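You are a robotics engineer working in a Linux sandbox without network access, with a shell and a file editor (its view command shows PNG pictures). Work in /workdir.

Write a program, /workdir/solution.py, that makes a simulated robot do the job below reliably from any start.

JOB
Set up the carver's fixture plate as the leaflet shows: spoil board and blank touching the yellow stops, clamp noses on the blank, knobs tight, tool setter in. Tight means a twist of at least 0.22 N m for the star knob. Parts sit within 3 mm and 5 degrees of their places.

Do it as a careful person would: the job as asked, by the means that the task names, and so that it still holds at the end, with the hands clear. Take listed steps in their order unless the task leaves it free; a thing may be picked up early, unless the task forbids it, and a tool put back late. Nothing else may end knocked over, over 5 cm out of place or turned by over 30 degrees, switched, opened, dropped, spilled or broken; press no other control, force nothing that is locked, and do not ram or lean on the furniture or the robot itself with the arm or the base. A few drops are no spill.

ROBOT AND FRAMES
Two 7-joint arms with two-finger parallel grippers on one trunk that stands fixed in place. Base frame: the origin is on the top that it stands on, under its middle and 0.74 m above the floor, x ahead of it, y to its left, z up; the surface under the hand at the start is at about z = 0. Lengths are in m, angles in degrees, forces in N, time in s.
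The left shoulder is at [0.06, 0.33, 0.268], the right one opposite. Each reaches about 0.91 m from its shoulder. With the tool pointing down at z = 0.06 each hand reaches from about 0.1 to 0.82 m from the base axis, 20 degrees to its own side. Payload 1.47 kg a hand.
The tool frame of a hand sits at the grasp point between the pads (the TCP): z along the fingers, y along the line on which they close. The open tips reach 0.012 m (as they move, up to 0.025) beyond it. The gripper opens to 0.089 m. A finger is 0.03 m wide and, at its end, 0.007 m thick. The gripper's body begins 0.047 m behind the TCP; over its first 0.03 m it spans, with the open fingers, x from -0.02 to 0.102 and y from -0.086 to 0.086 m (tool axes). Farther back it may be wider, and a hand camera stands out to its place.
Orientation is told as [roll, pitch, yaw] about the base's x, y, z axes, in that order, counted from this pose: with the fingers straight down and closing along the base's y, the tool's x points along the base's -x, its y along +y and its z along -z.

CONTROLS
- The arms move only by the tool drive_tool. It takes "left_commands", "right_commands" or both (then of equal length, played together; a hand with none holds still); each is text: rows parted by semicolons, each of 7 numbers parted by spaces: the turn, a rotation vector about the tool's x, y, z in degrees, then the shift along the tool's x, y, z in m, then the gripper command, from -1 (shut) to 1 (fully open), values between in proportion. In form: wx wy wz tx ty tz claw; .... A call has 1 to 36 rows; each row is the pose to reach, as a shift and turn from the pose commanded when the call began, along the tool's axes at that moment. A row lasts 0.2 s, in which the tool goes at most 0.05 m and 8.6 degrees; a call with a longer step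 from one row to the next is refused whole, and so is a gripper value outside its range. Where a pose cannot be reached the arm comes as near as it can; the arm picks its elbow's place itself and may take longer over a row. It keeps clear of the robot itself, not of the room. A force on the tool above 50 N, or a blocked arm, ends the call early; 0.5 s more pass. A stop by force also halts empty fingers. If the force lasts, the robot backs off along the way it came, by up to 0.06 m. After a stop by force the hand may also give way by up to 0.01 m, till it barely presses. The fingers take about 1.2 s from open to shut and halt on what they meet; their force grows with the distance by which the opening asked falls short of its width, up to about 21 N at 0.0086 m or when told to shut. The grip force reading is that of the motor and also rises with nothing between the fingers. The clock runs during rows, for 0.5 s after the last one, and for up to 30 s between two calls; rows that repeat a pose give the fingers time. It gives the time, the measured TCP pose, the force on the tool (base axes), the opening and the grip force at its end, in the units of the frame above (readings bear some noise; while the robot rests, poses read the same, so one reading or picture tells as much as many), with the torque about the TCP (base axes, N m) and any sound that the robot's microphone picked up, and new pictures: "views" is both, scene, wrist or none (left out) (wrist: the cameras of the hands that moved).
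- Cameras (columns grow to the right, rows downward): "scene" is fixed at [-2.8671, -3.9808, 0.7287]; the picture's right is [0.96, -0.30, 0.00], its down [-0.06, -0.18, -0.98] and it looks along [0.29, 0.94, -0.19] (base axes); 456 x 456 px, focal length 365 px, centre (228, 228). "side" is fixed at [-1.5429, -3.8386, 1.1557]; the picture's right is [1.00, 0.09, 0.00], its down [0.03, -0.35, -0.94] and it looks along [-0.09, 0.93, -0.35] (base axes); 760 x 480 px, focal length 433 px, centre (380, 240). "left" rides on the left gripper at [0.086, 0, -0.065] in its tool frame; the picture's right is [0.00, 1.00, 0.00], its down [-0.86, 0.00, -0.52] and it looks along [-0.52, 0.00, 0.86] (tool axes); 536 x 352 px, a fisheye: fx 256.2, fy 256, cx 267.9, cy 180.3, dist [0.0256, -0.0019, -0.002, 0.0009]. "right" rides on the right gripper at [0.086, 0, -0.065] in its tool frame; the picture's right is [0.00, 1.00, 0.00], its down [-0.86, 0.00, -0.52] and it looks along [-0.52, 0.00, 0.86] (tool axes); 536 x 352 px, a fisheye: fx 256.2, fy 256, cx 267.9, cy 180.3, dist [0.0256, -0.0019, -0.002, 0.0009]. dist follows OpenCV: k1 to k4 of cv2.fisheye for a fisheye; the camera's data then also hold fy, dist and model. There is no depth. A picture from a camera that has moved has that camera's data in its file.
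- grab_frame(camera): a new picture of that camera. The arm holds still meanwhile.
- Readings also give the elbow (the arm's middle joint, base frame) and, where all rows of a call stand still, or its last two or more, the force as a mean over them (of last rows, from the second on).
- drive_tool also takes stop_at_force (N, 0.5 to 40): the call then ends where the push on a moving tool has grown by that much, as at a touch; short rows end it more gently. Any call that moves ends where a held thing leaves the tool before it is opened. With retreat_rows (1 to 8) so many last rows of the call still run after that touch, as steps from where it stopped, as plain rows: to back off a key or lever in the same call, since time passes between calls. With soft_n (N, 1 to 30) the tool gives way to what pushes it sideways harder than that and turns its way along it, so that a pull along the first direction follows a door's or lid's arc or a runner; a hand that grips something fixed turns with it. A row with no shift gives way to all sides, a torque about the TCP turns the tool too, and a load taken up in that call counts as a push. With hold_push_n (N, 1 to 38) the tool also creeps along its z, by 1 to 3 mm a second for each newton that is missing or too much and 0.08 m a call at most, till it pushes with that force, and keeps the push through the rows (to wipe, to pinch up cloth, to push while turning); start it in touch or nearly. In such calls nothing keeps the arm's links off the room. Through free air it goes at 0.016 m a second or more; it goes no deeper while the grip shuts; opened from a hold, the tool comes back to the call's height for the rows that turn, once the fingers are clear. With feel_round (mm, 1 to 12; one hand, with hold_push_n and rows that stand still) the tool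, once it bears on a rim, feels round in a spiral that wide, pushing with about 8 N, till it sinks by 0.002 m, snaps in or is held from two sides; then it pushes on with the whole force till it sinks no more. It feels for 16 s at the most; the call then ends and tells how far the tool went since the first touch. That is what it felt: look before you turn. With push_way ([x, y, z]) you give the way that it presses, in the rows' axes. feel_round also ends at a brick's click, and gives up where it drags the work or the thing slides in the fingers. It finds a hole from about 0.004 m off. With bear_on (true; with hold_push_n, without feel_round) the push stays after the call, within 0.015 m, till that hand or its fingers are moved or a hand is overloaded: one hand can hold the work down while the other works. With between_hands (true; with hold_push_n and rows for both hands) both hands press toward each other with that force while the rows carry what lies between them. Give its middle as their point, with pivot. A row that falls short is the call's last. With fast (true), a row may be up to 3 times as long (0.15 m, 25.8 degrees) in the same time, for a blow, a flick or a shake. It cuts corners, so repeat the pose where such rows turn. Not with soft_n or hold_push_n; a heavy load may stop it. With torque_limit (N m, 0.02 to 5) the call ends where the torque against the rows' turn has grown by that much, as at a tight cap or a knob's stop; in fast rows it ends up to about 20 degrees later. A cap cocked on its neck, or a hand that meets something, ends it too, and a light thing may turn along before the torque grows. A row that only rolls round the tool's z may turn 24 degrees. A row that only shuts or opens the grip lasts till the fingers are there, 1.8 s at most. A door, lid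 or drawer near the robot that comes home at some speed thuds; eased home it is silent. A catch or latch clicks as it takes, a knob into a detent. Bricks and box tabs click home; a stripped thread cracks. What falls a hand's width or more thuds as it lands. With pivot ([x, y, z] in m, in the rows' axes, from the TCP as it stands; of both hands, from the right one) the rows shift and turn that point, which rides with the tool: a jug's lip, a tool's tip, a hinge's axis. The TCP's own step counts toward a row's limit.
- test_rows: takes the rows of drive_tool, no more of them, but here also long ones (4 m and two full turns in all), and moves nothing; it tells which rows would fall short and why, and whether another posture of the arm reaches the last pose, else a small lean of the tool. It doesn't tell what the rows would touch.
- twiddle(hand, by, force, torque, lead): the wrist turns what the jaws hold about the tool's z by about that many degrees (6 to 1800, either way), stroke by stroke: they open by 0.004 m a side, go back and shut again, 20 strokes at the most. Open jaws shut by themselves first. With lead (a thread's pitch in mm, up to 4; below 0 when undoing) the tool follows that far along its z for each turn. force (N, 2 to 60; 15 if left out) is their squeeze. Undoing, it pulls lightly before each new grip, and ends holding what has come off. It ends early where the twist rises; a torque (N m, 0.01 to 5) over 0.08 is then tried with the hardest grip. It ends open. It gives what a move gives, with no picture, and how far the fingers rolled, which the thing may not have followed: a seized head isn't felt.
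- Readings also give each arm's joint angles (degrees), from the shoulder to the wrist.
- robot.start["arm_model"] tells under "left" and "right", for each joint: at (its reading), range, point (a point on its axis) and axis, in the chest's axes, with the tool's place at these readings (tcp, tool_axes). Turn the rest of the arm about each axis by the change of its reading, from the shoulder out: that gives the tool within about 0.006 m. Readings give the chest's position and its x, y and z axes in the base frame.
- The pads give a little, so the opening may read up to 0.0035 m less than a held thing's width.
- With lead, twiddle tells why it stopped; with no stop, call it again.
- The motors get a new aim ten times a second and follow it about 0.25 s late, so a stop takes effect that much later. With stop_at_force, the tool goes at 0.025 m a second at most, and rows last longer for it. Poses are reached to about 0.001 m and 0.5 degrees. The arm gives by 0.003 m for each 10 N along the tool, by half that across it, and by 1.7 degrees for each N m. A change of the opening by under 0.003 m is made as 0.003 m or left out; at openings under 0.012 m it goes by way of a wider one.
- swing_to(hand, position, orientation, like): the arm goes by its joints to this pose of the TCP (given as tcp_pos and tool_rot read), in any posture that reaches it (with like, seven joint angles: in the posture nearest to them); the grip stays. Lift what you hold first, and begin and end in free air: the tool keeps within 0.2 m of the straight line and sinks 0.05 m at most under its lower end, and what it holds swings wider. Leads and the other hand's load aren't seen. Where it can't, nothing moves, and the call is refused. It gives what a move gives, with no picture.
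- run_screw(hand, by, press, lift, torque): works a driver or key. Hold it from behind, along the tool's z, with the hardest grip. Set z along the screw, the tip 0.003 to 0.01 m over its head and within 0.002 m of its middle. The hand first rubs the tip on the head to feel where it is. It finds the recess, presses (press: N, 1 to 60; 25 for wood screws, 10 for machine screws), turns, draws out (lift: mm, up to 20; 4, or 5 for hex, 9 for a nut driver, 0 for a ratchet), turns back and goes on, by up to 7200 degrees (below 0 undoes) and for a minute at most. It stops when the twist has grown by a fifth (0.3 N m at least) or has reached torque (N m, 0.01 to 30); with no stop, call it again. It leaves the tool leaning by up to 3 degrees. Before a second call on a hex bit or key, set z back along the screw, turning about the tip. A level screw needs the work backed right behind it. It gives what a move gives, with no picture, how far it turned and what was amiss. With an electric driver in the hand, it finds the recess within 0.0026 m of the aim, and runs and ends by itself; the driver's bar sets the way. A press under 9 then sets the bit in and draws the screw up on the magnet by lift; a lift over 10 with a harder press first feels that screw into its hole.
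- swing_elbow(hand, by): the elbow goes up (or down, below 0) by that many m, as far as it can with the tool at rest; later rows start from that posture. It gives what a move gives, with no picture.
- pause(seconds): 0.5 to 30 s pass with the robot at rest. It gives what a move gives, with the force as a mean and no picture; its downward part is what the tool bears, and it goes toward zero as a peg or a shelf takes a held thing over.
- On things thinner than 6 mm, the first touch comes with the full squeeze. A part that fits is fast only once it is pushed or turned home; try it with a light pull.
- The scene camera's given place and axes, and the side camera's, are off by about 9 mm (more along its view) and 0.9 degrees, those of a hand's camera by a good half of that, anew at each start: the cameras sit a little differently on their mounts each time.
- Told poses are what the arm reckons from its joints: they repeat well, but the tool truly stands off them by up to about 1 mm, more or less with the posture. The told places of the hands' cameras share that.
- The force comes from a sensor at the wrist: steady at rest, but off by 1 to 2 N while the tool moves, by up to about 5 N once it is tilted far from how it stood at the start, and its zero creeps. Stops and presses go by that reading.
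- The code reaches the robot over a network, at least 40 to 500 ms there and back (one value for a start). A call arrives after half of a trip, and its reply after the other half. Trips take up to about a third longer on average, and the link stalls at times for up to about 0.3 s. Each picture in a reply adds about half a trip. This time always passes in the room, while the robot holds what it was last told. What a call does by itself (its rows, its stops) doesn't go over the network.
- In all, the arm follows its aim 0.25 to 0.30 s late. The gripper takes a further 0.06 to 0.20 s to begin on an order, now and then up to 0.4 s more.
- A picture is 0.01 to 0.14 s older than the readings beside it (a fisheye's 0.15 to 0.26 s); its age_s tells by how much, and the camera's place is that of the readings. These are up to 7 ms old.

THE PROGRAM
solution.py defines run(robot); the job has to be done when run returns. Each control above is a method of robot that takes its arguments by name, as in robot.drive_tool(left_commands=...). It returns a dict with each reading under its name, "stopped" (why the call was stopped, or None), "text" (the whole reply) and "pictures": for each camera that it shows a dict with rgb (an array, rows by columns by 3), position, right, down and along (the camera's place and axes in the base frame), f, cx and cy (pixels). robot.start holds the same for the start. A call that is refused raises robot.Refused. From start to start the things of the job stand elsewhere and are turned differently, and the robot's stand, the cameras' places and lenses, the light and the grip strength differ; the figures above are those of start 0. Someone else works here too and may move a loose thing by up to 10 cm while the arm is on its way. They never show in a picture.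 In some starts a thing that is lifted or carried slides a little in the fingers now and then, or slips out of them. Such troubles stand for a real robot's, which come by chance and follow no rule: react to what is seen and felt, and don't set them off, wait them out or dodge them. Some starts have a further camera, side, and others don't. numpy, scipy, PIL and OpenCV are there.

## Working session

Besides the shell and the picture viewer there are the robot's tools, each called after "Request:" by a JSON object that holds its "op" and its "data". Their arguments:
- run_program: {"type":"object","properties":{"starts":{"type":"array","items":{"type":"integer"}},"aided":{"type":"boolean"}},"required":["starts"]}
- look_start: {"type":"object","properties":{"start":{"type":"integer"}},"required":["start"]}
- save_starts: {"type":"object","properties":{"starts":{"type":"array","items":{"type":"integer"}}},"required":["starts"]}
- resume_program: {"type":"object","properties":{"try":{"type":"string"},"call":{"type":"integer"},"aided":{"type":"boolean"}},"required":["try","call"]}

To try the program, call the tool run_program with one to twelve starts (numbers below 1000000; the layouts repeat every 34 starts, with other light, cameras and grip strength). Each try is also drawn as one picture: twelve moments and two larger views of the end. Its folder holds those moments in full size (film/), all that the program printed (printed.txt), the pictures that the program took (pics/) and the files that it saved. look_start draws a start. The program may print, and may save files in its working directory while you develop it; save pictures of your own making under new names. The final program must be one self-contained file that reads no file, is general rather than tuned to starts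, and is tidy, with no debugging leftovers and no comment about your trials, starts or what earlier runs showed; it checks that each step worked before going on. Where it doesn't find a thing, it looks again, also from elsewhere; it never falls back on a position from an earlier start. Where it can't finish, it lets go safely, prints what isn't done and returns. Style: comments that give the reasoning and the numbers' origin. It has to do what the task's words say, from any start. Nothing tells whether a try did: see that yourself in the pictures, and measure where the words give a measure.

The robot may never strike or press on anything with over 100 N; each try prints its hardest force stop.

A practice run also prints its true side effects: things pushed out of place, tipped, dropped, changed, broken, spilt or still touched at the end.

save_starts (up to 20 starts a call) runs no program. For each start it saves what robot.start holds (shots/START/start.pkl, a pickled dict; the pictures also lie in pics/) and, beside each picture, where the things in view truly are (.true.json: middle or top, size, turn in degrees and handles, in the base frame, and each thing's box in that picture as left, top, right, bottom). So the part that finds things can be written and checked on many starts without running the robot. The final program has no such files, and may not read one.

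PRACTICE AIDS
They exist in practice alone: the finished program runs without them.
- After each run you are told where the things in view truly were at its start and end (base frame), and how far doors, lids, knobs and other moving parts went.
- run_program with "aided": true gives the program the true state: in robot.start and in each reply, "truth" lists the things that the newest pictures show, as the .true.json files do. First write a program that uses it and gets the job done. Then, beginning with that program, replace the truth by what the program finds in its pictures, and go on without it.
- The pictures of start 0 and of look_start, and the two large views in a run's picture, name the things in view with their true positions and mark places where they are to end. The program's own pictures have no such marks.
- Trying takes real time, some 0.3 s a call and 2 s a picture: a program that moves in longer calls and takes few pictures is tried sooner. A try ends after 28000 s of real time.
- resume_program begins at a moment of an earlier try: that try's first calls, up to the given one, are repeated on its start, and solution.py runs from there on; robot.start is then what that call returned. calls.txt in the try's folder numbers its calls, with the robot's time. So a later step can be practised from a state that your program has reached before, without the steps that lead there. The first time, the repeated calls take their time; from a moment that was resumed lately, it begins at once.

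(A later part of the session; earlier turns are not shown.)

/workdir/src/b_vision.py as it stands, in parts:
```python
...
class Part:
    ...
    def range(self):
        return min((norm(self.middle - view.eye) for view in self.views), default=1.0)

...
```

Request:
{"op": "run_program", "data": {"starts": [224,225,226,227,228,229,230,231]}}

```text
start 224: the program ran to its end; ended at 840 s after 351 calls; force stops 0; side effects: none; picture: runs/038_start224/film.png
truly, at the start (base frame, m): yellow stop middle [0.671, 0.222, 0.018], turned -164.0 degrees; red heel post middle [0.614, 0.128, 0.021], turned -83.0 degrees; blue strap clamp middle [0.327, -0.335, 0.005], turned 141.0 degrees; yellow stop middle [0.133, 0.036, 0.018], turned 49.0 degrees; red heel post middle [0.155, 0.207, 0.021], turned 153.0 degrees; blue strap clamp middle [0.25, -0.562, 0.005], turned 112.0 degrees; yellow stop middle [0.581, 0.248, 0.018], turned 101.0 degrees; red heel post middle [0.542, 0.161, 0.021], turned -71.0 degrees; blue strap clamp middle [0.543, -0.471, 0.005], turned -116.0 degrees; spoil board middle [0.261, 0.16, 0.005], turned -90.0 degrees; thick carving blank middle [0.349, 0.182, 0.009], turned -96.0 degrees; green tool setter middle [0.319, -0.482, 0.016], turned -138.0 degrees; star knob middle [0.472, -0.398, 0.012], turned -126.0 degrees; star knob middle [0.155, -0.235, 0.012], turned 122.0 degrees; star knob middle [0.399, -0.422, 0.012], turned 7.0 degrees; leaflet middle [0.617, -0.152, 0.133], turned -90.0 degrees
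truly, at the end (base frame, m): red heel post middle [0.674, 0.128, 0.011], turned -91.0 degrees; blue strap clamp middle [0.327, -0.335, 0.005], turned 141.0 degrees; red heel post middle [0.245, -0.054, 0.026], turned -126.0 degrees; blue strap clamp middle [0.25, -0.562, 0.005], turned 112.0 degrees; yellow stop middle [0.37, -0.052, 0.023], turned 46.0 degrees; red heel post middle [0.421, -0.102, 0.026], turned -53.0 degrees; blue strap clamp middle [0.543, -0.471, 0.005], turned -116.0 degrees; spoil board middle [0.334, -0.101, 0.023], turned -90.0 degrees; thick carving blank middle [0.334, -0.101, 0.037], turned 90.0 degrees; green tool setter middle [0.319, -0.482, 0.016], turned -138.0 degrees; star knob middle [0.472, -0.398, 0.012], turned -126.0 degrees; star knob middle [0.155, -0.235, 0.012], turned 122.0 degrees; star knob middle [0.399, -0.422, 0.012], turned 7.0 degrees
blank: the right arm was stopped on its way: stopped (right hand): the held thing left the tool; the commanded pose is now the measured one.
red heel post: the fingers did not close on it.
red heel post: no hand can get at it.
red heel post: no hand can get at it.
red heel post: no hand can get at it.
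red heel post: no hand can get at it.
red heel post: no hand can get at it.
red heel post: no hand can get at it.
red heel post: no hand can get at it.
red heel post: no hand can get at it.
red heel post: no hand can get at it.
red heel post: no hand can get at it.
red heel post: no hand can get at it.
red heel post: no hand can get at it.
red heel post: no hand can get at it.
red heel post: no hand can get at it.
Giving up: the red heel post could not be put in its place.
Not done: red heel post, strap clamp, strap clamp, strap clamp, star knob, star knob, star knob, tool setter.

start 225: the program ran to its end; ended at 1382 s after 449 calls; force stops 0; side effects: none; picture: runs/038_start225/film.png
truly, at the start (base frame, m): yellow stop middle [0.292, 0.108, 0.018], turned -30.0 degrees; red heel post middle [0.111, 0.149, 0.021], turned -32.0 degrees; blue strap clamp middle [0.327, -0.279, 0.005], turned -102.0 degrees; yellow stop middle [0.498, 0.31, 0.018], turned 127.0 degrees; red heel post middle [0.477, -0.165, 0.021], turned -17.0 degrees; blue strap clamp middle [0.175, -0.192, 0.005], turned 173.0 degrees; yellow stop middle [0.49, 0.023, 0.008], turned 102.0 degrees; red heel post middle [0.486, 0.353, 0.021], turned -61.0 degrees; blue strap clamp middle [0.229, -0.489, 0.005], turned 114.0 degrees; spoil board middle [0.227, 0.142, 0.005], turned -131.0 degrees; thick carving blank middle [0.357, 0.168, 0.009], turned -87.0 degrees; green tool setter middle [0.442, -0.349, 0.016], turned -10.0 degrees; star knob middle [0.485, -0.253, 0.012], turned 77.0 degrees; star knob middle [0.475, -0.038, 0.012], turned 83.0 degrees; star knob middle [0.252, -0.348, 0.012], turned -82.0 degrees; leaflet middle [0.623, -0.187, 0.133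], turned -90.0 degrees
truly, at the end (base frame, m): yellow stop middle [0.37, -0.052, 0.023], turned -56.0 degrees; red heel post middle [0.245, -0.054, 0.026], turned -152.0 degrees; blue strap clamp middle [0.275, -0.054, 0.051], turned -90.0 degrees; yellow stop middle [0.333, -0.003, 0.023], turned 30.0 degrees; red heel post middle [0.245, -0.15, 0.026], turned -80.0 degrees; blue strap clamp middle [0.392, -0.102, 0.051], turned 90.0 degrees; yellow stop middle [0.37, -0.152, 0.023], turned 5.0 degrees; red heel post middle [0.421, -0.102, 0.026], turned -150.0 degrees; blue strap clamp middle [0.273, -0.15, 0.051], turned -90.0 degrees; spoil board middle [0.334, -0.101, 0.023], turned -90.0 degrees; thick carving blank middle [0.334, -0.101, 0.037], turned -90.0 degrees; green tool setter middle [0.404, -0.21, 0.026], turned 127.0 degrees; star knob middle [0.283, -0.15, 0.067], turned 176.0 degrees; star knob middle [0.383, -0.102, 0.067], turned -179.0 degrees; star knob middle [0.283, -0.054, 0.067], turned -1.0 degrees
The fixture is set up.

start 226: the program ran to its end; ended at 1269 s after 434 calls; force stops 0; side effects: none; picture: runs/038_start226/film.png
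truly, at the start (base frame, m): yellow stop middle [0.297, 0.064, 0.018], turned 93.0 degrees; red heel post middle [0.408, 0.317, 0.021], turned 15.0 degrees; blue strap clamp middle [0.134, -0.153, 0.005], turned -23.0 degrees; yellow stop middle [0.452, -0.133, 0.018], turned 61.0 degrees; red heel post middle [0.58, 0.223, 0.021], turned 100.0 degrees; blue strap clamp middle [0.235, -0.286, 0.005], turned 70.0 degrees; yellow stop middle [0.294, 0.182, 0.018], turned -89.0 degrees; red heel post middle [0.472, 0.297, 0.021], turned 49.0 degrees; blue strap clamp middle [0.218, -0.544, 0.005], turned -94.0 degrees; spoil board middle [0.148, 0.141, 0.005], turned 59.0 degrees; thick carving blank middle [0.351, 0.194, 0.009], turned -89.0 degrees; green tool setter middle [0.253, -0.412, 0.016], turned -53.0 degrees; star knob middle [0.475, -0.019, 0.012], turned -156.0 degrees; star knob middle [0.486, -0.568, 0.012], turned 90.0 degrees; star knob middle [0.47, -0.258, 0.012], turned 141.0 degrees; leaflet middle [0.625, -0.067, 0.133], turned -90.0 degrees
truly, at the end (base frame, m): yellow stop middle [0.37, -0.052, 0.023], turned 87.0 degrees; red heel post middle [0.245, -0.15, 0.026], turned -42.0 degrees; blue strap clamp middle [0.393, -0.102, 0.051], turned 90.0 degrees; yellow stop middle [0.37, -0.152, 0.023], turned 34.0 degrees; red heel post middle [0.245, -0.054, 0.026], turned 12.0 degrees; blue strap clamp middle [0.273, -0.055, 0.051], turned -90.0 degrees; yellow stop middle [0.333, -0.003, 0.023], turned -67.0 degrees; red heel post middle [0.421, -0.102, 0.026], turned -32.0 degrees; blue strap clamp middle [0.274, -0.15, 0.051], turned -90.0 degrees; spoil board middle [0.334, -0.101, 0.023], turned -90.0 degrees; thick carving blank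 middle [0.334, -0.102, 0.037], turned -90.0 degrees; green tool setter middle [0.404, -0.21, 0.026], turned 145.0 degrees; star knob middle [0.383, -0.102, 0.067], turned -117.0 degrees; star knob middle [0.283, -0.15, 0.067], turned -137.0 degrees; star knob middle [0.283, -0.054, 0.067], turned -60.0 degrees
strap clamp: it did not come up with the hand.
The fixture is set up.

start 227: the program ran to its end; ended at 1419 s after 434 calls; force stops 0; side effects: none; picture: runs/038_start227/film.png
truly, at the start (base frame, m): yellow stop middle [0.244, 0.229, 0.018], turned -59.0 degrees; red heel post middle [0.289, 0.251, 0.021], turned 174.0 degrees; blue strap clamp middle [0.484, -0.124, 0.005], turned -178.0 degrees; yellow stop middle [0.491, -0.008, 0.018], turned 152.0 degrees; red heel post middle [0.492, 0.394, 0.021], turned -27.0 degrees; blue strap clamp middle [0.152, -0.258, 0.005], turned 83.0 degrees; yellow stop middle [0.185, 0.251, 0.018], turned 121.0 degrees; red heel post middle [0.134, 0.086, 0.021], turned -25.0 degrees; blue strap clamp middle [0.219, -0.373, 0.005], turned -101.0 degrees; spoil board middle [0.078, 0.163, 0.005], turned 129.0 degrees; thick carving blank middle [0.346, 0.273, 0.009], turned -91.0 degrees; green tool setter middle [0.525, -0.418, 0.016], turned -163.0 degrees; star knob middle [0.392, -0.404, 0.012], turned 64.0 degrees; star knob middle [0.179, -0.175, 0.012], turned -172.0 degrees; star knob middle [0.448, -0.304, 0.012], turned 78.0 degrees; drilled post block middle [0.453, 0.273, 0.01], turned -90.0 degrees
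truly, at the end (base frame, m): yellow stop middle [0.37, 0.048, 0.023], turned -11.0 degrees; red heel post middle [0.245, 0.046, 0.026], turned 29.0 degrees; blue strap clamp middle [0.274, 0.046, 0.051], turned -90.0 degrees; yellow stop middle [0.37, -0.052, 0.023], turned 164.0 degrees; red heel post middle [0.421, -0.003, 0.026], turned -102.0 degrees; blue strap clamp middle [0.393, -0.003, 0.051], turned 90.0 degrees; yellow stop middle [0.333, 0.097, 0.023], turned 147.0 degrees; blue strap clamp middle [0.274, -0.05, 0.051], turned -89.0 degrees; thick carving blank middle [0.334, -0.001, 0.037], turned -90.0 degrees; green tool setter middle [0.402, -0.109, 0.026], turned -144.0 degrees; star knob middle [0.283, -0.05, 0.067], turned -106.0 degrees; star knob middle [0.383, -0.002, 0.067], turned -17.0 degrees; star knob middle [0.283, 0.046, 0.067], turned -103.0 degrees
The fixture is set up.

start 228: the program ran to its end; ended at 1466 s after 557 calls; force stops 0; side effects: none; picture: runs/038_start228/film.png
truly, at the start (base frame, m): yellow stop middle [0.551, 0.327, 0.018], turned 32.0 degrees; red heel post middle [0.369, 0.277, 0.021], turned 113.0 degrees; blue strap clamp middle [0.296, -0.172, 0.005], turned 177.0 degrees; yellow stop middle [0.48, 0.157, 0.018], turned 17.0 degrees; red heel post middle [0.445, 0.529, 0.021], turned 87.0 degrees; blue strap clamp middle [0.479, -0.043, 0.005], turned 154.0 degrees; yellow stop middle [0.261, 0.334, 0.018], turned 91.0 degrees; red heel post middle [0.479, 0.22, 0.011], turned 88.0 degrees; blue strap clamp middle [0.321, -0.376, 0.005], turned 115.0 degrees; spoil board middle [0.176, 0.35, 0.005], turned -83.0 degrees; thick carving blank middle [0.338, 0.4, 0.009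], turned -99.0 degrees; green tool setter middle [0.343, -0.254, 0.016], turned 19.0 degrees; star knob middle [0.458, -0.166, 0.012], turned -88.0 degrees; star knob middle [0.561, -0.208, 0.012], turned -145.0 degrees; star knob middle [0.283, -0.288, 0.012], turned -153.0 degrees; leaflet middle [0.622, 0.068, 0.133], turned -90.0 degrees
truly, at the end (base frame, m): red heel post middle [0.245, 0.146, 0.026], turned 99.0 degrees; blue strap clamp middle [0.393, 0.098, 0.051], turned 90.0 degrees; yellow stop middle [0.37, 0.048, 0.023], turned 20.0 degrees; red heel post middle [0.421, 0.098, 0.026], turned 57.0 degrees; blue strap clamp middle [0.273, 0.146, 0.051], turned -90.0 degrees; yellow stop middle [0.37, 0.148, 0.023], turned 95.0 degrees; red heel post middle [0.245, 0.05, 0.026], turned 91.0 degrees; blue strap clamp middle [0.274, 0.051, 0.051], turned -90.0 degrees; spoil board middle [0.334, 0.099, 0.023], turned -90.0 degrees; thick carving blank middle [0.334, 0.098, 0.037], turned 90.0 degrees; green tool setter middle [0.402, -0.01, 0.026], turned -72.0 degrees; star knob middle [0.283, 0.05, 0.067], turned -47.0 degrees; star knob middle [0.383, 0.098, 0.067], turned -2.0 degrees; star knob middle [0.283, 0.146, 0.067], turned 26.0 degrees
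star knob: the fingers did not close on it.
The tool setter is not in its place.
tool setter: there is no room to set it down as it is held.
tool setter: it does not sit in the fingers as planned.
The fixture is set up.

start 229: the program ran to its end; ended at 1418 s after 518 calls; force stops 0; side effects: none; picture: runs/038_start229/film.png
truly, at the start (base frame, m): yellow stop middle [0.16, 0.14, 0.018], turned -5.0 degrees; red heel post middle [0.546, 0.28, 0.021], turned 22.0 degrees; blue strap clamp middle [0.139, -0.126, 0.005], turned 105.0 degrees; yellow stop middle [0.194, 0.297, 0.018], turned 82.0 degrees; red heel post middle [0.431, 0.217, 0.011], turned -4.0 degrees; blue strap clamp middle [0.179, 0.052, 0.005], turned 160.0 degrees; yellow stop middle [0.502, 0.196, 0.018], turned 60.0 degrees; red heel post middle [0.496, -0.014, 0.021], turned 32.0 degrees; blue strap clamp middle [0.333, -0.283, 0.005], turned 128.0 degrees; spoil board middle [0.264, 0.339, 0.005], turned -94.0 degrees; thick carving blank middle [0.351, 0.429, 0.009], turned 95.0 degrees; green tool setter middle [0.264, -0.178, 0.016], turned -107.0 degrees; star knob middle [0.454, -0.149, 0.012], turned 109.0 degrees; star knob middle [0.423, -0.252, 0.012], turned 76.0 degrees; star knob middle [0.253, -0.413, 0.012], turned 65.0 degrees; leaflet middle [0.629, -0.028, 0.133], turned -91.0 degrees
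truly, at the end (base frame, m): yellow stop middle [0.333, 0.147, 0.023], turned -24.0 degrees; blue strap clamp middle [0.274, 0.096, 0.051], turned -90.0 degrees; yellow stop middle [0.37, 0.098, 0.023], turned 117.0 degrees; red heel post middle [0.245, 0.0, 0.026], turned -70.0 degrees; blue strap clamp middle [0.393, 0.048, 0.051], turned 90.0 degrees; yellow stop middle [0.37, -0.002, 0.023], turned 16.0 degrees; red heel post middle [0.245, 0.096, 0.026], turned 23.0 degrees; blue strap clamp middle [0.275, 0.0, 0.051], turned -90.0 degrees; spoil board middle [0.334, 0.048, 0.023], turned 90.0 degrees; thick carving blank middle [0.334, 0.047, 0.037], turned -90.0 degrees; green tool setter middle [0.403, -0.06, 0.026], turned 4.0 degrees; star knob middle [0.383, 0.048, 0.067], turned -148.0 degrees; star knob middle [0.283, 0.096, 0.067], turned -44.0 degrees; star knob middle [0.283, 0.0, 0.067], turned -155.0 degrees
blank: it did not come up with the hand.
blank: it did not come up with the hand.
The fixture is set up.

start 230: the program ran to its end; ended at 1359 s after 463 calls; force stops 0; side effects: none; picture: runs/038_start230/film.png
truly, at the start (base frame, m): yellow stop middle [0.277, 0.287, 0.018], turned -128.0 degrees; red heel post middle [0.541, 0.475, 0.021], turned -11.0 degrees; blue strap clamp middle [0.481, 0.152, 0.005], turned -150.0 degrees; yellow stop middle [0.589, 0.302, 0.018], turned -166.0 degrees; red heel post middle [0.167, 0.279, 0.011], turned 61.0 degrees; blue strap clamp middle [0.149, 0.067, 0.005], turned 57.0 degrees; yellow stop middle [0.285, 0.368, 0.018], turned 93.0 degrees; red heel post middle [0.545, 0.308, 0.021], turned -92.0 degrees; blue strap clamp middle [0.529, -0.321, 0.005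], turned -94.0 degrees; spoil board middle [0.476, 0.521, 0.005], turned 167.0 degrees; thick carving blank middle [0.275, 0.503, 0.009], turned -95.0 degrees; green tool setter middle [0.343, -0.095, 0.016], turned -159.0 degrees; star knob middle [0.274, -0.306, 0.012], turned 8.0 degrees; star knob middle [0.441, -0.333, 0.012], turned -123.0 degrees; star knob middle [0.49, -0.189, 0.012], turned -105.0 degrees; leaflet middle [0.628, 0.065, 0.133], turned -89.0 degrees
truly, at the end (base frame, m): yellow stop middle [0.37, 0.048, 0.023], turned -120.0 degrees; red heel post middle [0.421, 0.098, 0.026], turned -88.0 degrees; blue strap clamp middle [0.274, 0.146, 0.051], turned -90.0 degrees; blue strap clamp middle [0.393, 0.098, 0.051], turned 90.0 degrees; yellow stop middle [0.37, 0.148, 0.023], turned 122.0 degrees; red heel post middle [0.245, 0.146, 0.026], turned -167.0 degrees; blue strap clamp middle [0.274, 0.051, 0.051], turned -90.0 degrees; spoil board middle [0.334, 0.099, 0.023], turned 90.0 degrees; thick carving blank middle [0.334, 0.099, 0.037], turned 90.0 degrees; green tool setter middle [0.404, -0.01, 0.026], turned -154.0 degrees; star knob middle [0.283, 0.05, 0.067], turned 72.0 degrees; star knob middle [0.383, 0.098, 0.067], turned 16.0 degrees; star knob middle [0.283, 0.146, 0.067], turned 75.0 degrees
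yellow stop: it does not sit in the fingers as planned.
The fixture is set up.

start 231: the program ran to its end; ended at 1480 s after 526 calls; force stops 0; side effects: none; picture: runs/038_start231/film.png
truly, at the start (base frame, m): yellow stop middle [0.343, 0.163, 0.008], turned -4.0 degrees; red heel post middle [0.43, 0.103, 0.021], turned -66.0 degrees; blue strap clamp middle [0.311, -0.254, 0.005], turned 163.0 degrees; yellow stop middle [0.586, 0.298, 0.018], turned 131.0 degrees; red heel post middle [0.201, 0.201, 0.021], turned -61.0 degrees; blue strap clamp middle [0.444, -0.395, 0.005], turned 80.0 degrees; yellow stop middle [0.206, 0.261, 0.018], turned 170.0 degrees; red heel post middle [0.529, 0.342, 0.021], turned -45.0 degrees; blue strap clamp middle [0.227, -0.229, 0.005], turned 45.0 degrees; spoil board middle [0.067, 0.197, 0.005], turned 2.0 degrees; thick carving blank middle [0.29, 0.299, 0.009], turned -90.0 degrees; green tool setter middle [0.373, -0.341, 0.016], turned 3.0 degrees; star knob middle [0.232, -0.499, 0.012], turned -51.0 degrees; star knob middle [0.211, -0.357, 0.012], turned -38.0 degrees; star knob middle [0.287, -0.402, 0.012], turned -108.0 degrees; leaflet middle [0.566, -0.056, 0.133], turned -88.0 degrees
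truly, at the end (base frame, m): yellow stop middle [0.32, -0.052, 0.023], turned 170.0 degrees; red heel post middle [0.195, 0.046, 0.026], turned -72.0 degrees; blue strap clamp middle [0.224, 0.047, 0.051], turned -90.0 degrees; yellow stop middle [0.283, 0.097, 0.023], turned 136.0 degrees; red heel post middle [0.195, -0.05, 0.026], turned 146.0 degrees; blue strap clamp middle [0.223, -0.05, 0.051], turned -90.0 degrees; yellow stop middle [0.32, 0.048, 0.023], turned 140.0 degrees; red heel post middle [0.371, -0.002, 0.026], turned -30.0 degrees; blue strap clamp middle [0.342, -0.002, 0.051], turned 90.0 degrees; spoil board middle [0.284, -0.001, 0.023], turned 90.0 degrees; thick carving blank middle [0.284, -0.002, 0.037], turned -90.0 degrees; green tool setter middle [0.354, -0.109, 0.026], turned 119.0 degrees; star knob middle [0.333, -0.002, 0.067], turned -163.0 degrees; star knob middle [0.233, -0.05, 0.067], turned -65.0 degrees; star knob middle [0.233, 0.046, 0.067], turned -87.0 degrees
yellow stop: there is no room to set it down as it is held.
red heel post: the fingers did not close on it.
The fixture is set up.
```

```bash
cd /workdir && ls runs/038_start224/pics | grep png | tr '\n' ' '; cat > sheet.py <<'EOF'
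import sys,glob,cv2,numpy as np,os
r='runs/'+sys.argv[1]
ims=[]
for n in map(int,sys.argv[2:]):
    i=cv2.imread(glob.glob(r+'/pics/%03d_*.png'%n)[0]); cv2.putText(i,str(n),(60,14),0,.45,(0,255,255),1); ims.append(i)
while len(ims)%3: ims.append(ims[0]*0)
cv2.imwrite('v/p.png',np.vstack([np.hstack(ims[k:k+3]) for k in range(0,len(ims),3)]))
EOF
```

```text
000_left.png 000_right.png 000_scene.png 000_side.png 006_right.png 009_right.png 011_right.png 014_right.png 019_left.png 022_left.png 025_left.png 027_left.png 030_left.png 033_left.png 037_left.png 040_left.png 045_right.png 048_right.png 054_left.png 061_left.png 067_left.png 070_left.png 079_left.png 082_left.png 090_left.png 095_left.png 103_left.png 107_left.png 115_left.png 120_left.png 128_left.png 135_right.png 141_right.png 145_right.png 170_right.png 173_right.png 176_right.png 183_right.png 188_right.png 191_right.png 194_right.png 202_right.png 206_right.png 235_right.png 237_right.png 240_right.png 247_right.png 252_right.png 260_right.png 264_right.png 273_right.png 277_right.png 284_right.png 288_right.png 295_right.png 299_left.png 301_left.png 304_left.png 306_left.png 310_left.png 314_left.png 316_left.png 321_left.png 324_left.png 326_left.png 329_left.png 331_left.png 335_left.png 338_left.png 340_left.png 344_left.png 346_left.png 349_left.png 352_left.png 354_left.png 359_left.png 361_left.png 364_left.png 367_left.png 369_left.png 373_left.png 375_left.png 378_left.png 382_left.png 384_left.png 389_left.png 391_left.png 394_left.png 397_left.png 399_left.png 401_left.png 
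```

View /workdir/runs/038_start224/film.png

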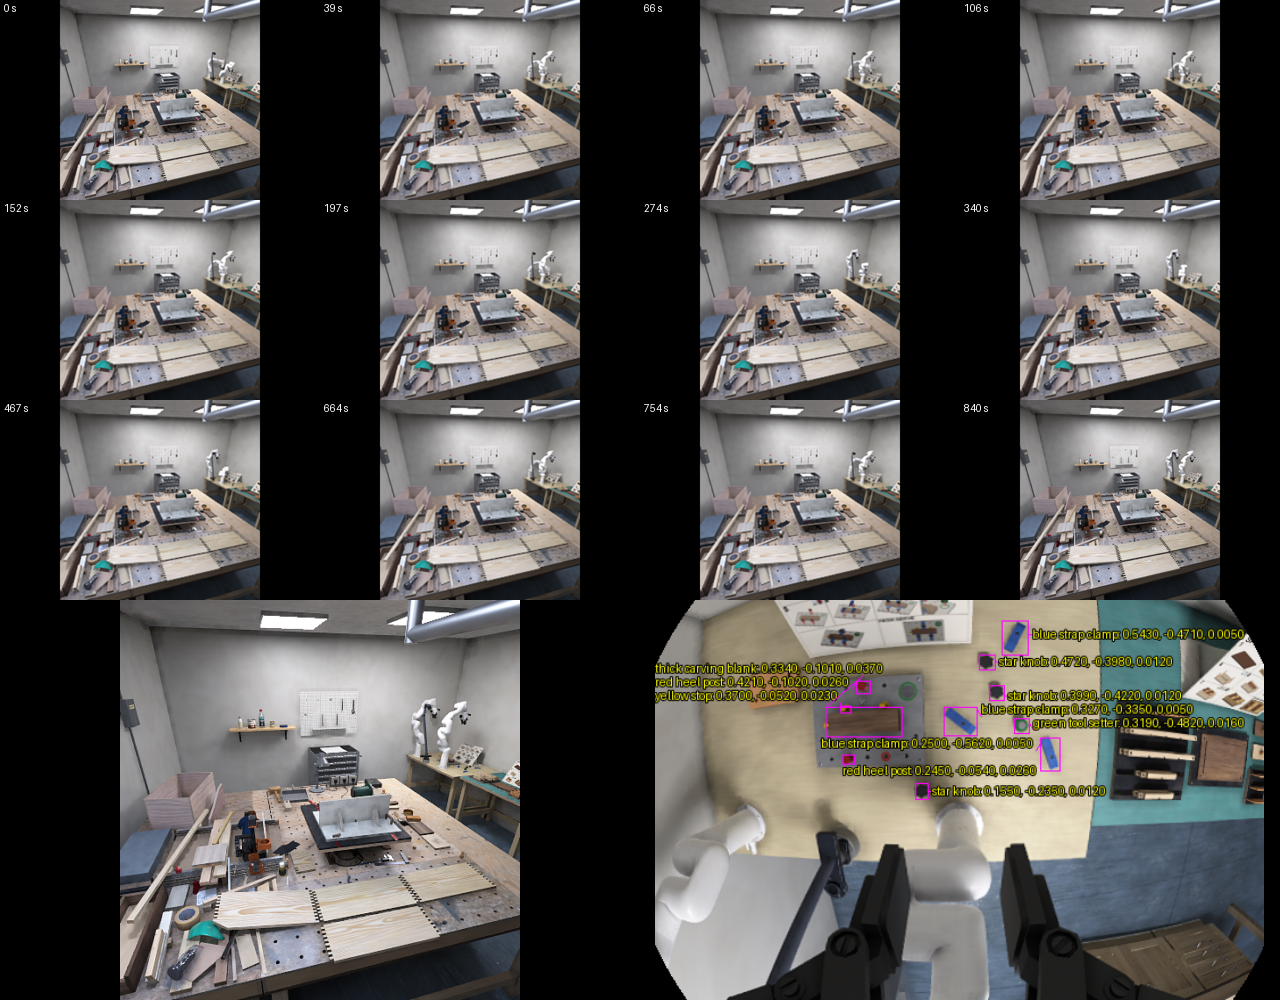

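```bash
cd /workdir && python3 sheet.py 038_start224 277 284 288 295 299 301 304 306 310 314 316 321; grep -n "" runs/038_start224/calls.txt | sed -n 236,275p | cut -d: -f2 | tr '\n' ';'
```

```text
236 484.5 s swing_to;237 484.9 s test_rows;238 489.1 s drive_tool;239 490.9 s drive_tool;240 492.7 s drive_tool;241 494.0 s drive_tool;242 495.6 s drive_tool;243 497.3 s drive_tool;244 499.7 s swing_to;245 501.0 s drive_tool;246 501.5 s test_rows;247 505.9 s drive_tool;248 510.3 s drive_tool;249 511.9 s drive_tool;250 513.5 s drive_tool;251 515.0 s drive_tool;252 516.2 s drive_tool;253 525.8 s swing_to;254 528.5 s swing_to;255 529.8 s drive_tool;256 531.3 s drive_tool;257 532.6 s drive_tool;258 543.4 s swing_to;259 548.2 s swing_to;260 550.2 s drive_tool;261 551.7 s drive_tool;262 552.9 s drive_tool;263 563.8 s swing_to;264 566.9 s swing_to;265 568.1 s drive_tool;266 572.0 s swing_to;267 576.6 s swing_to;268 577.6 s swing_to;269 578.9 s drive_tool;270 580.4 s drive_tool;271 581.7 s drive_tool;272 591.6 s swing_to;273 593.7 s swing_to;274 595.9 s swing_to;275 597.1 s drive_tool;
```

View /workdir/v/p.png

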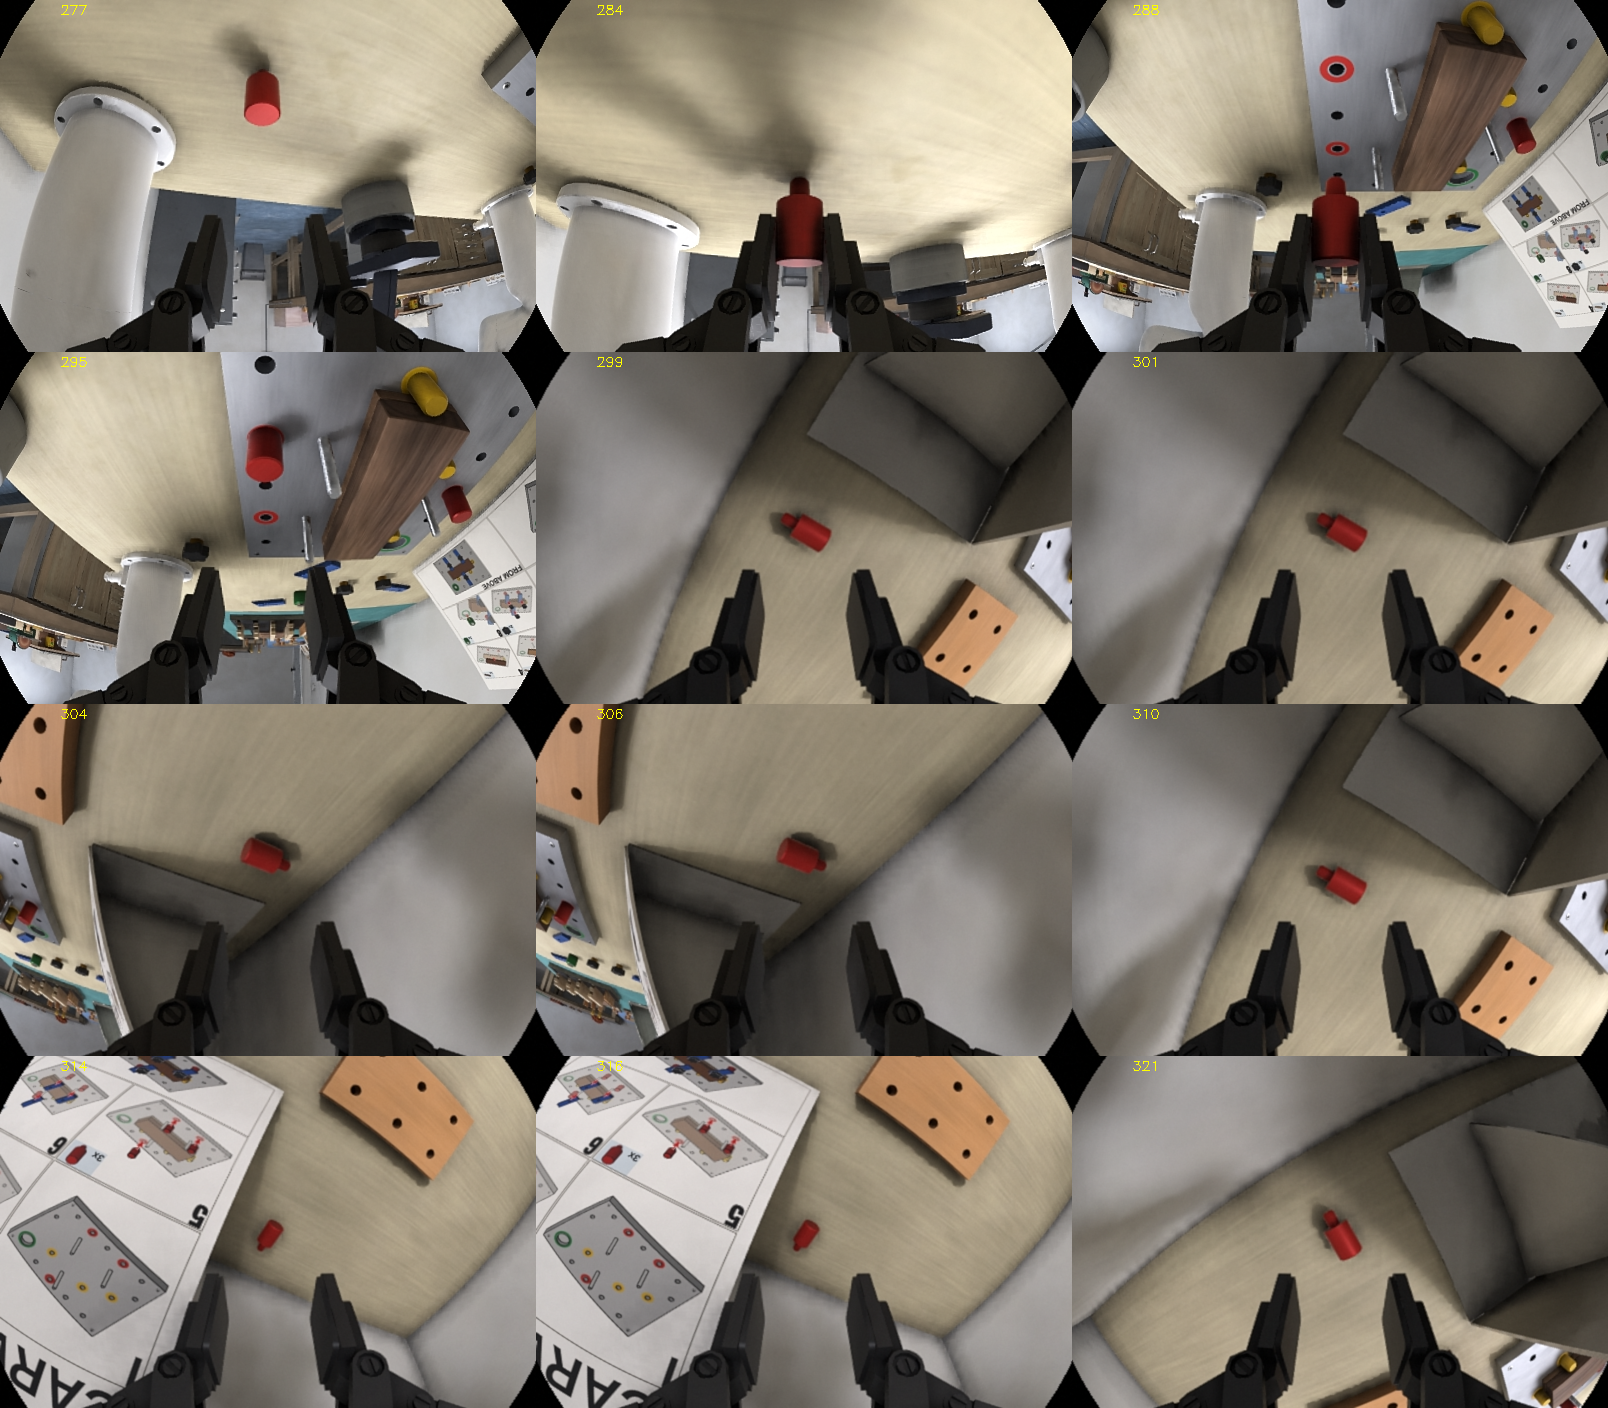

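```bash
cd /workdir && python3 sheet.py 038_start224 237 240 247 252 260 264; cat t48.py; cat src/dev.py
```

```text
# replay a run's calls through the present program: python3 t48.py run upto ; stops at first divergence or at call upto
from lib import *
import lib
class Stop(Exception):pass
class Replay:
    class Refused(Exception):pass
    def __init__(s,log,upto):s.log=log;s.i=0;s.start=log[0][2];s.upto=upto
    def __getattr__(s,name):
        def f(**kw):
            s.i+=1
            if s.i>=min(s.upto,len(s.log)):raise Stop(f'end at {s.i}')
            n,k,r=s.log[s.i]
            if n!=name or set(k)!=set(kw):raise Stop(f'diverged at {s.i}: {name} {list(kw)} vs {n} {list(k)}')
            if isinstance(r,str):raise s.Refused(r)
            return r
        return f
def replay(run,upto,quiet=True):
    log=load(run);r=Replay(log,upto);j=Job(r)
    if quiet:lib.dev=lambda *a:None
    try:j.work()
    except Stop as e:print(e)
    except Trouble as e:print('gave up',e)
    return j,log
if __name__=='__main__':
    j,log=replay(sys.argv[1],int(sys.argv[2]))
    b=j.bench
    for p in b.parts:print(p.shape.name,p.middle,round(p.lean),'yaw %.0f'%np.degrees(np.arctan2(p.T[1,0],p.T[0,0])),round(p.misfit,2),'fitted'*(p.place is not None))
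    for a in b.arms:print(np.degrees(a.tried).round(),[np.degrees(q).round() for q in a.shunned])


# ======================================================================= DEV ONLY
import pickle, time, traceback, zlib
_real_run = run
LOG = []
OUT = []
import builtins
_print = builtins.print
def print(*a): OUT.append(' '.join(map(str, a)) + '\n')
def _slim(r):
    r = dict(r)
    r['pictures'] = {k: {**v, 'rgb': cv2.imencode('.png', np.asarray(v['rgb']))[1].tobytes()} for k, v in (r.get('pictures') or {}).items() if k in ('left', 'right')}
    return r
class Spy:
    def __init__(s, robot):
        s.r = robot; s.start = robot.start; s.Refused = robot.Refused
        LOG.append(('start', {}, _slim(robot.start)))
    def __getattr__(s, name):
        def f(**kw):
            try: r = getattr(s.r, name)(**kw)
            except s.Refused as e:
                LOG.append((name, kw, str(e))); print(f'[{len(LOG)-1}] REFUSED', name, e); raise
            LOG.append((name, kw, _slim(r)))
            for k in r:
                if 'leant' in k or 'sound' in k or 'heard' in k: print(f'[{len(LOG)-1}] !!!', k, r[k] if 'leant' not in k else '')
            if name == 'swing_to':
                d = np.abs(np.array(r[kw['hand'] + '_joint angles']) - kw['like']).max()
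                if d > 25: print(f'[{len(LOG)-1}] swing off by {d:.1f} deg')
            return r
        return f
def run(robot):
    t0 = time.process_time()
    try: _real_run(Spy(robot))
    except Exception: print(traceback.format_exc()[-1500:])
    pickle.dump(LOG, open('log.pkl', 'wb'))
    print(f'calls {len(LOG)} cpu {time.process_time()-t0:.0f}')
    open('dev.txt', 'w').write(''.join(OUT))
    _print(''.join(l for l in OUT if not l.startswith('[') or '!!!' in l or 'REFUSED' in l)[-1500:])
def dev(*a):
    print(f'[{len(LOG)-1}]', *[np.round(x, 4 if np.abs(x).max() < 0.7 and np.ndim(x) == 0 else 2 if np.abs(x).max() > 0.7 else 3) if isinstance(x, (float, np.ndarray)) else x for x in a])

_survey = Bench.survey
def _snap(b, *a):
    _survey(b, *a)
    if not a:
        pickle.dump(dict(plate=b.plate, room=vars(b.room), arms=[(x.mount, x.plate) for x in b.arms], parts=[(p.shape.name, p.T, p.misfit) for p in b.parts]), open('bench.pkl', 'wb'))
        dev('surveyed; missing', {s.name: b.missing(s) for s in SHAPES if b.missing(s)})
Bench.survey = _snap
def TRUE(part):
    for _, _, r in LOG[::-1]:
        if isinstance(r, dict) and r.get('truth'):
            c = [t for t in r['truth'] if part.shape.name.split()[-1] in t['name'] and norm(part.middle - t['centre']) < 0.05]
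            if c:
                t = min(c, key=lambda t: norm(part.middle - t['centre']))
                return f"TRUE err {np.round((part.middle - t['centre']) * 1000, 1)} lean {part.lean:.0f}/{t.get('tilt')}"
    return ''
```

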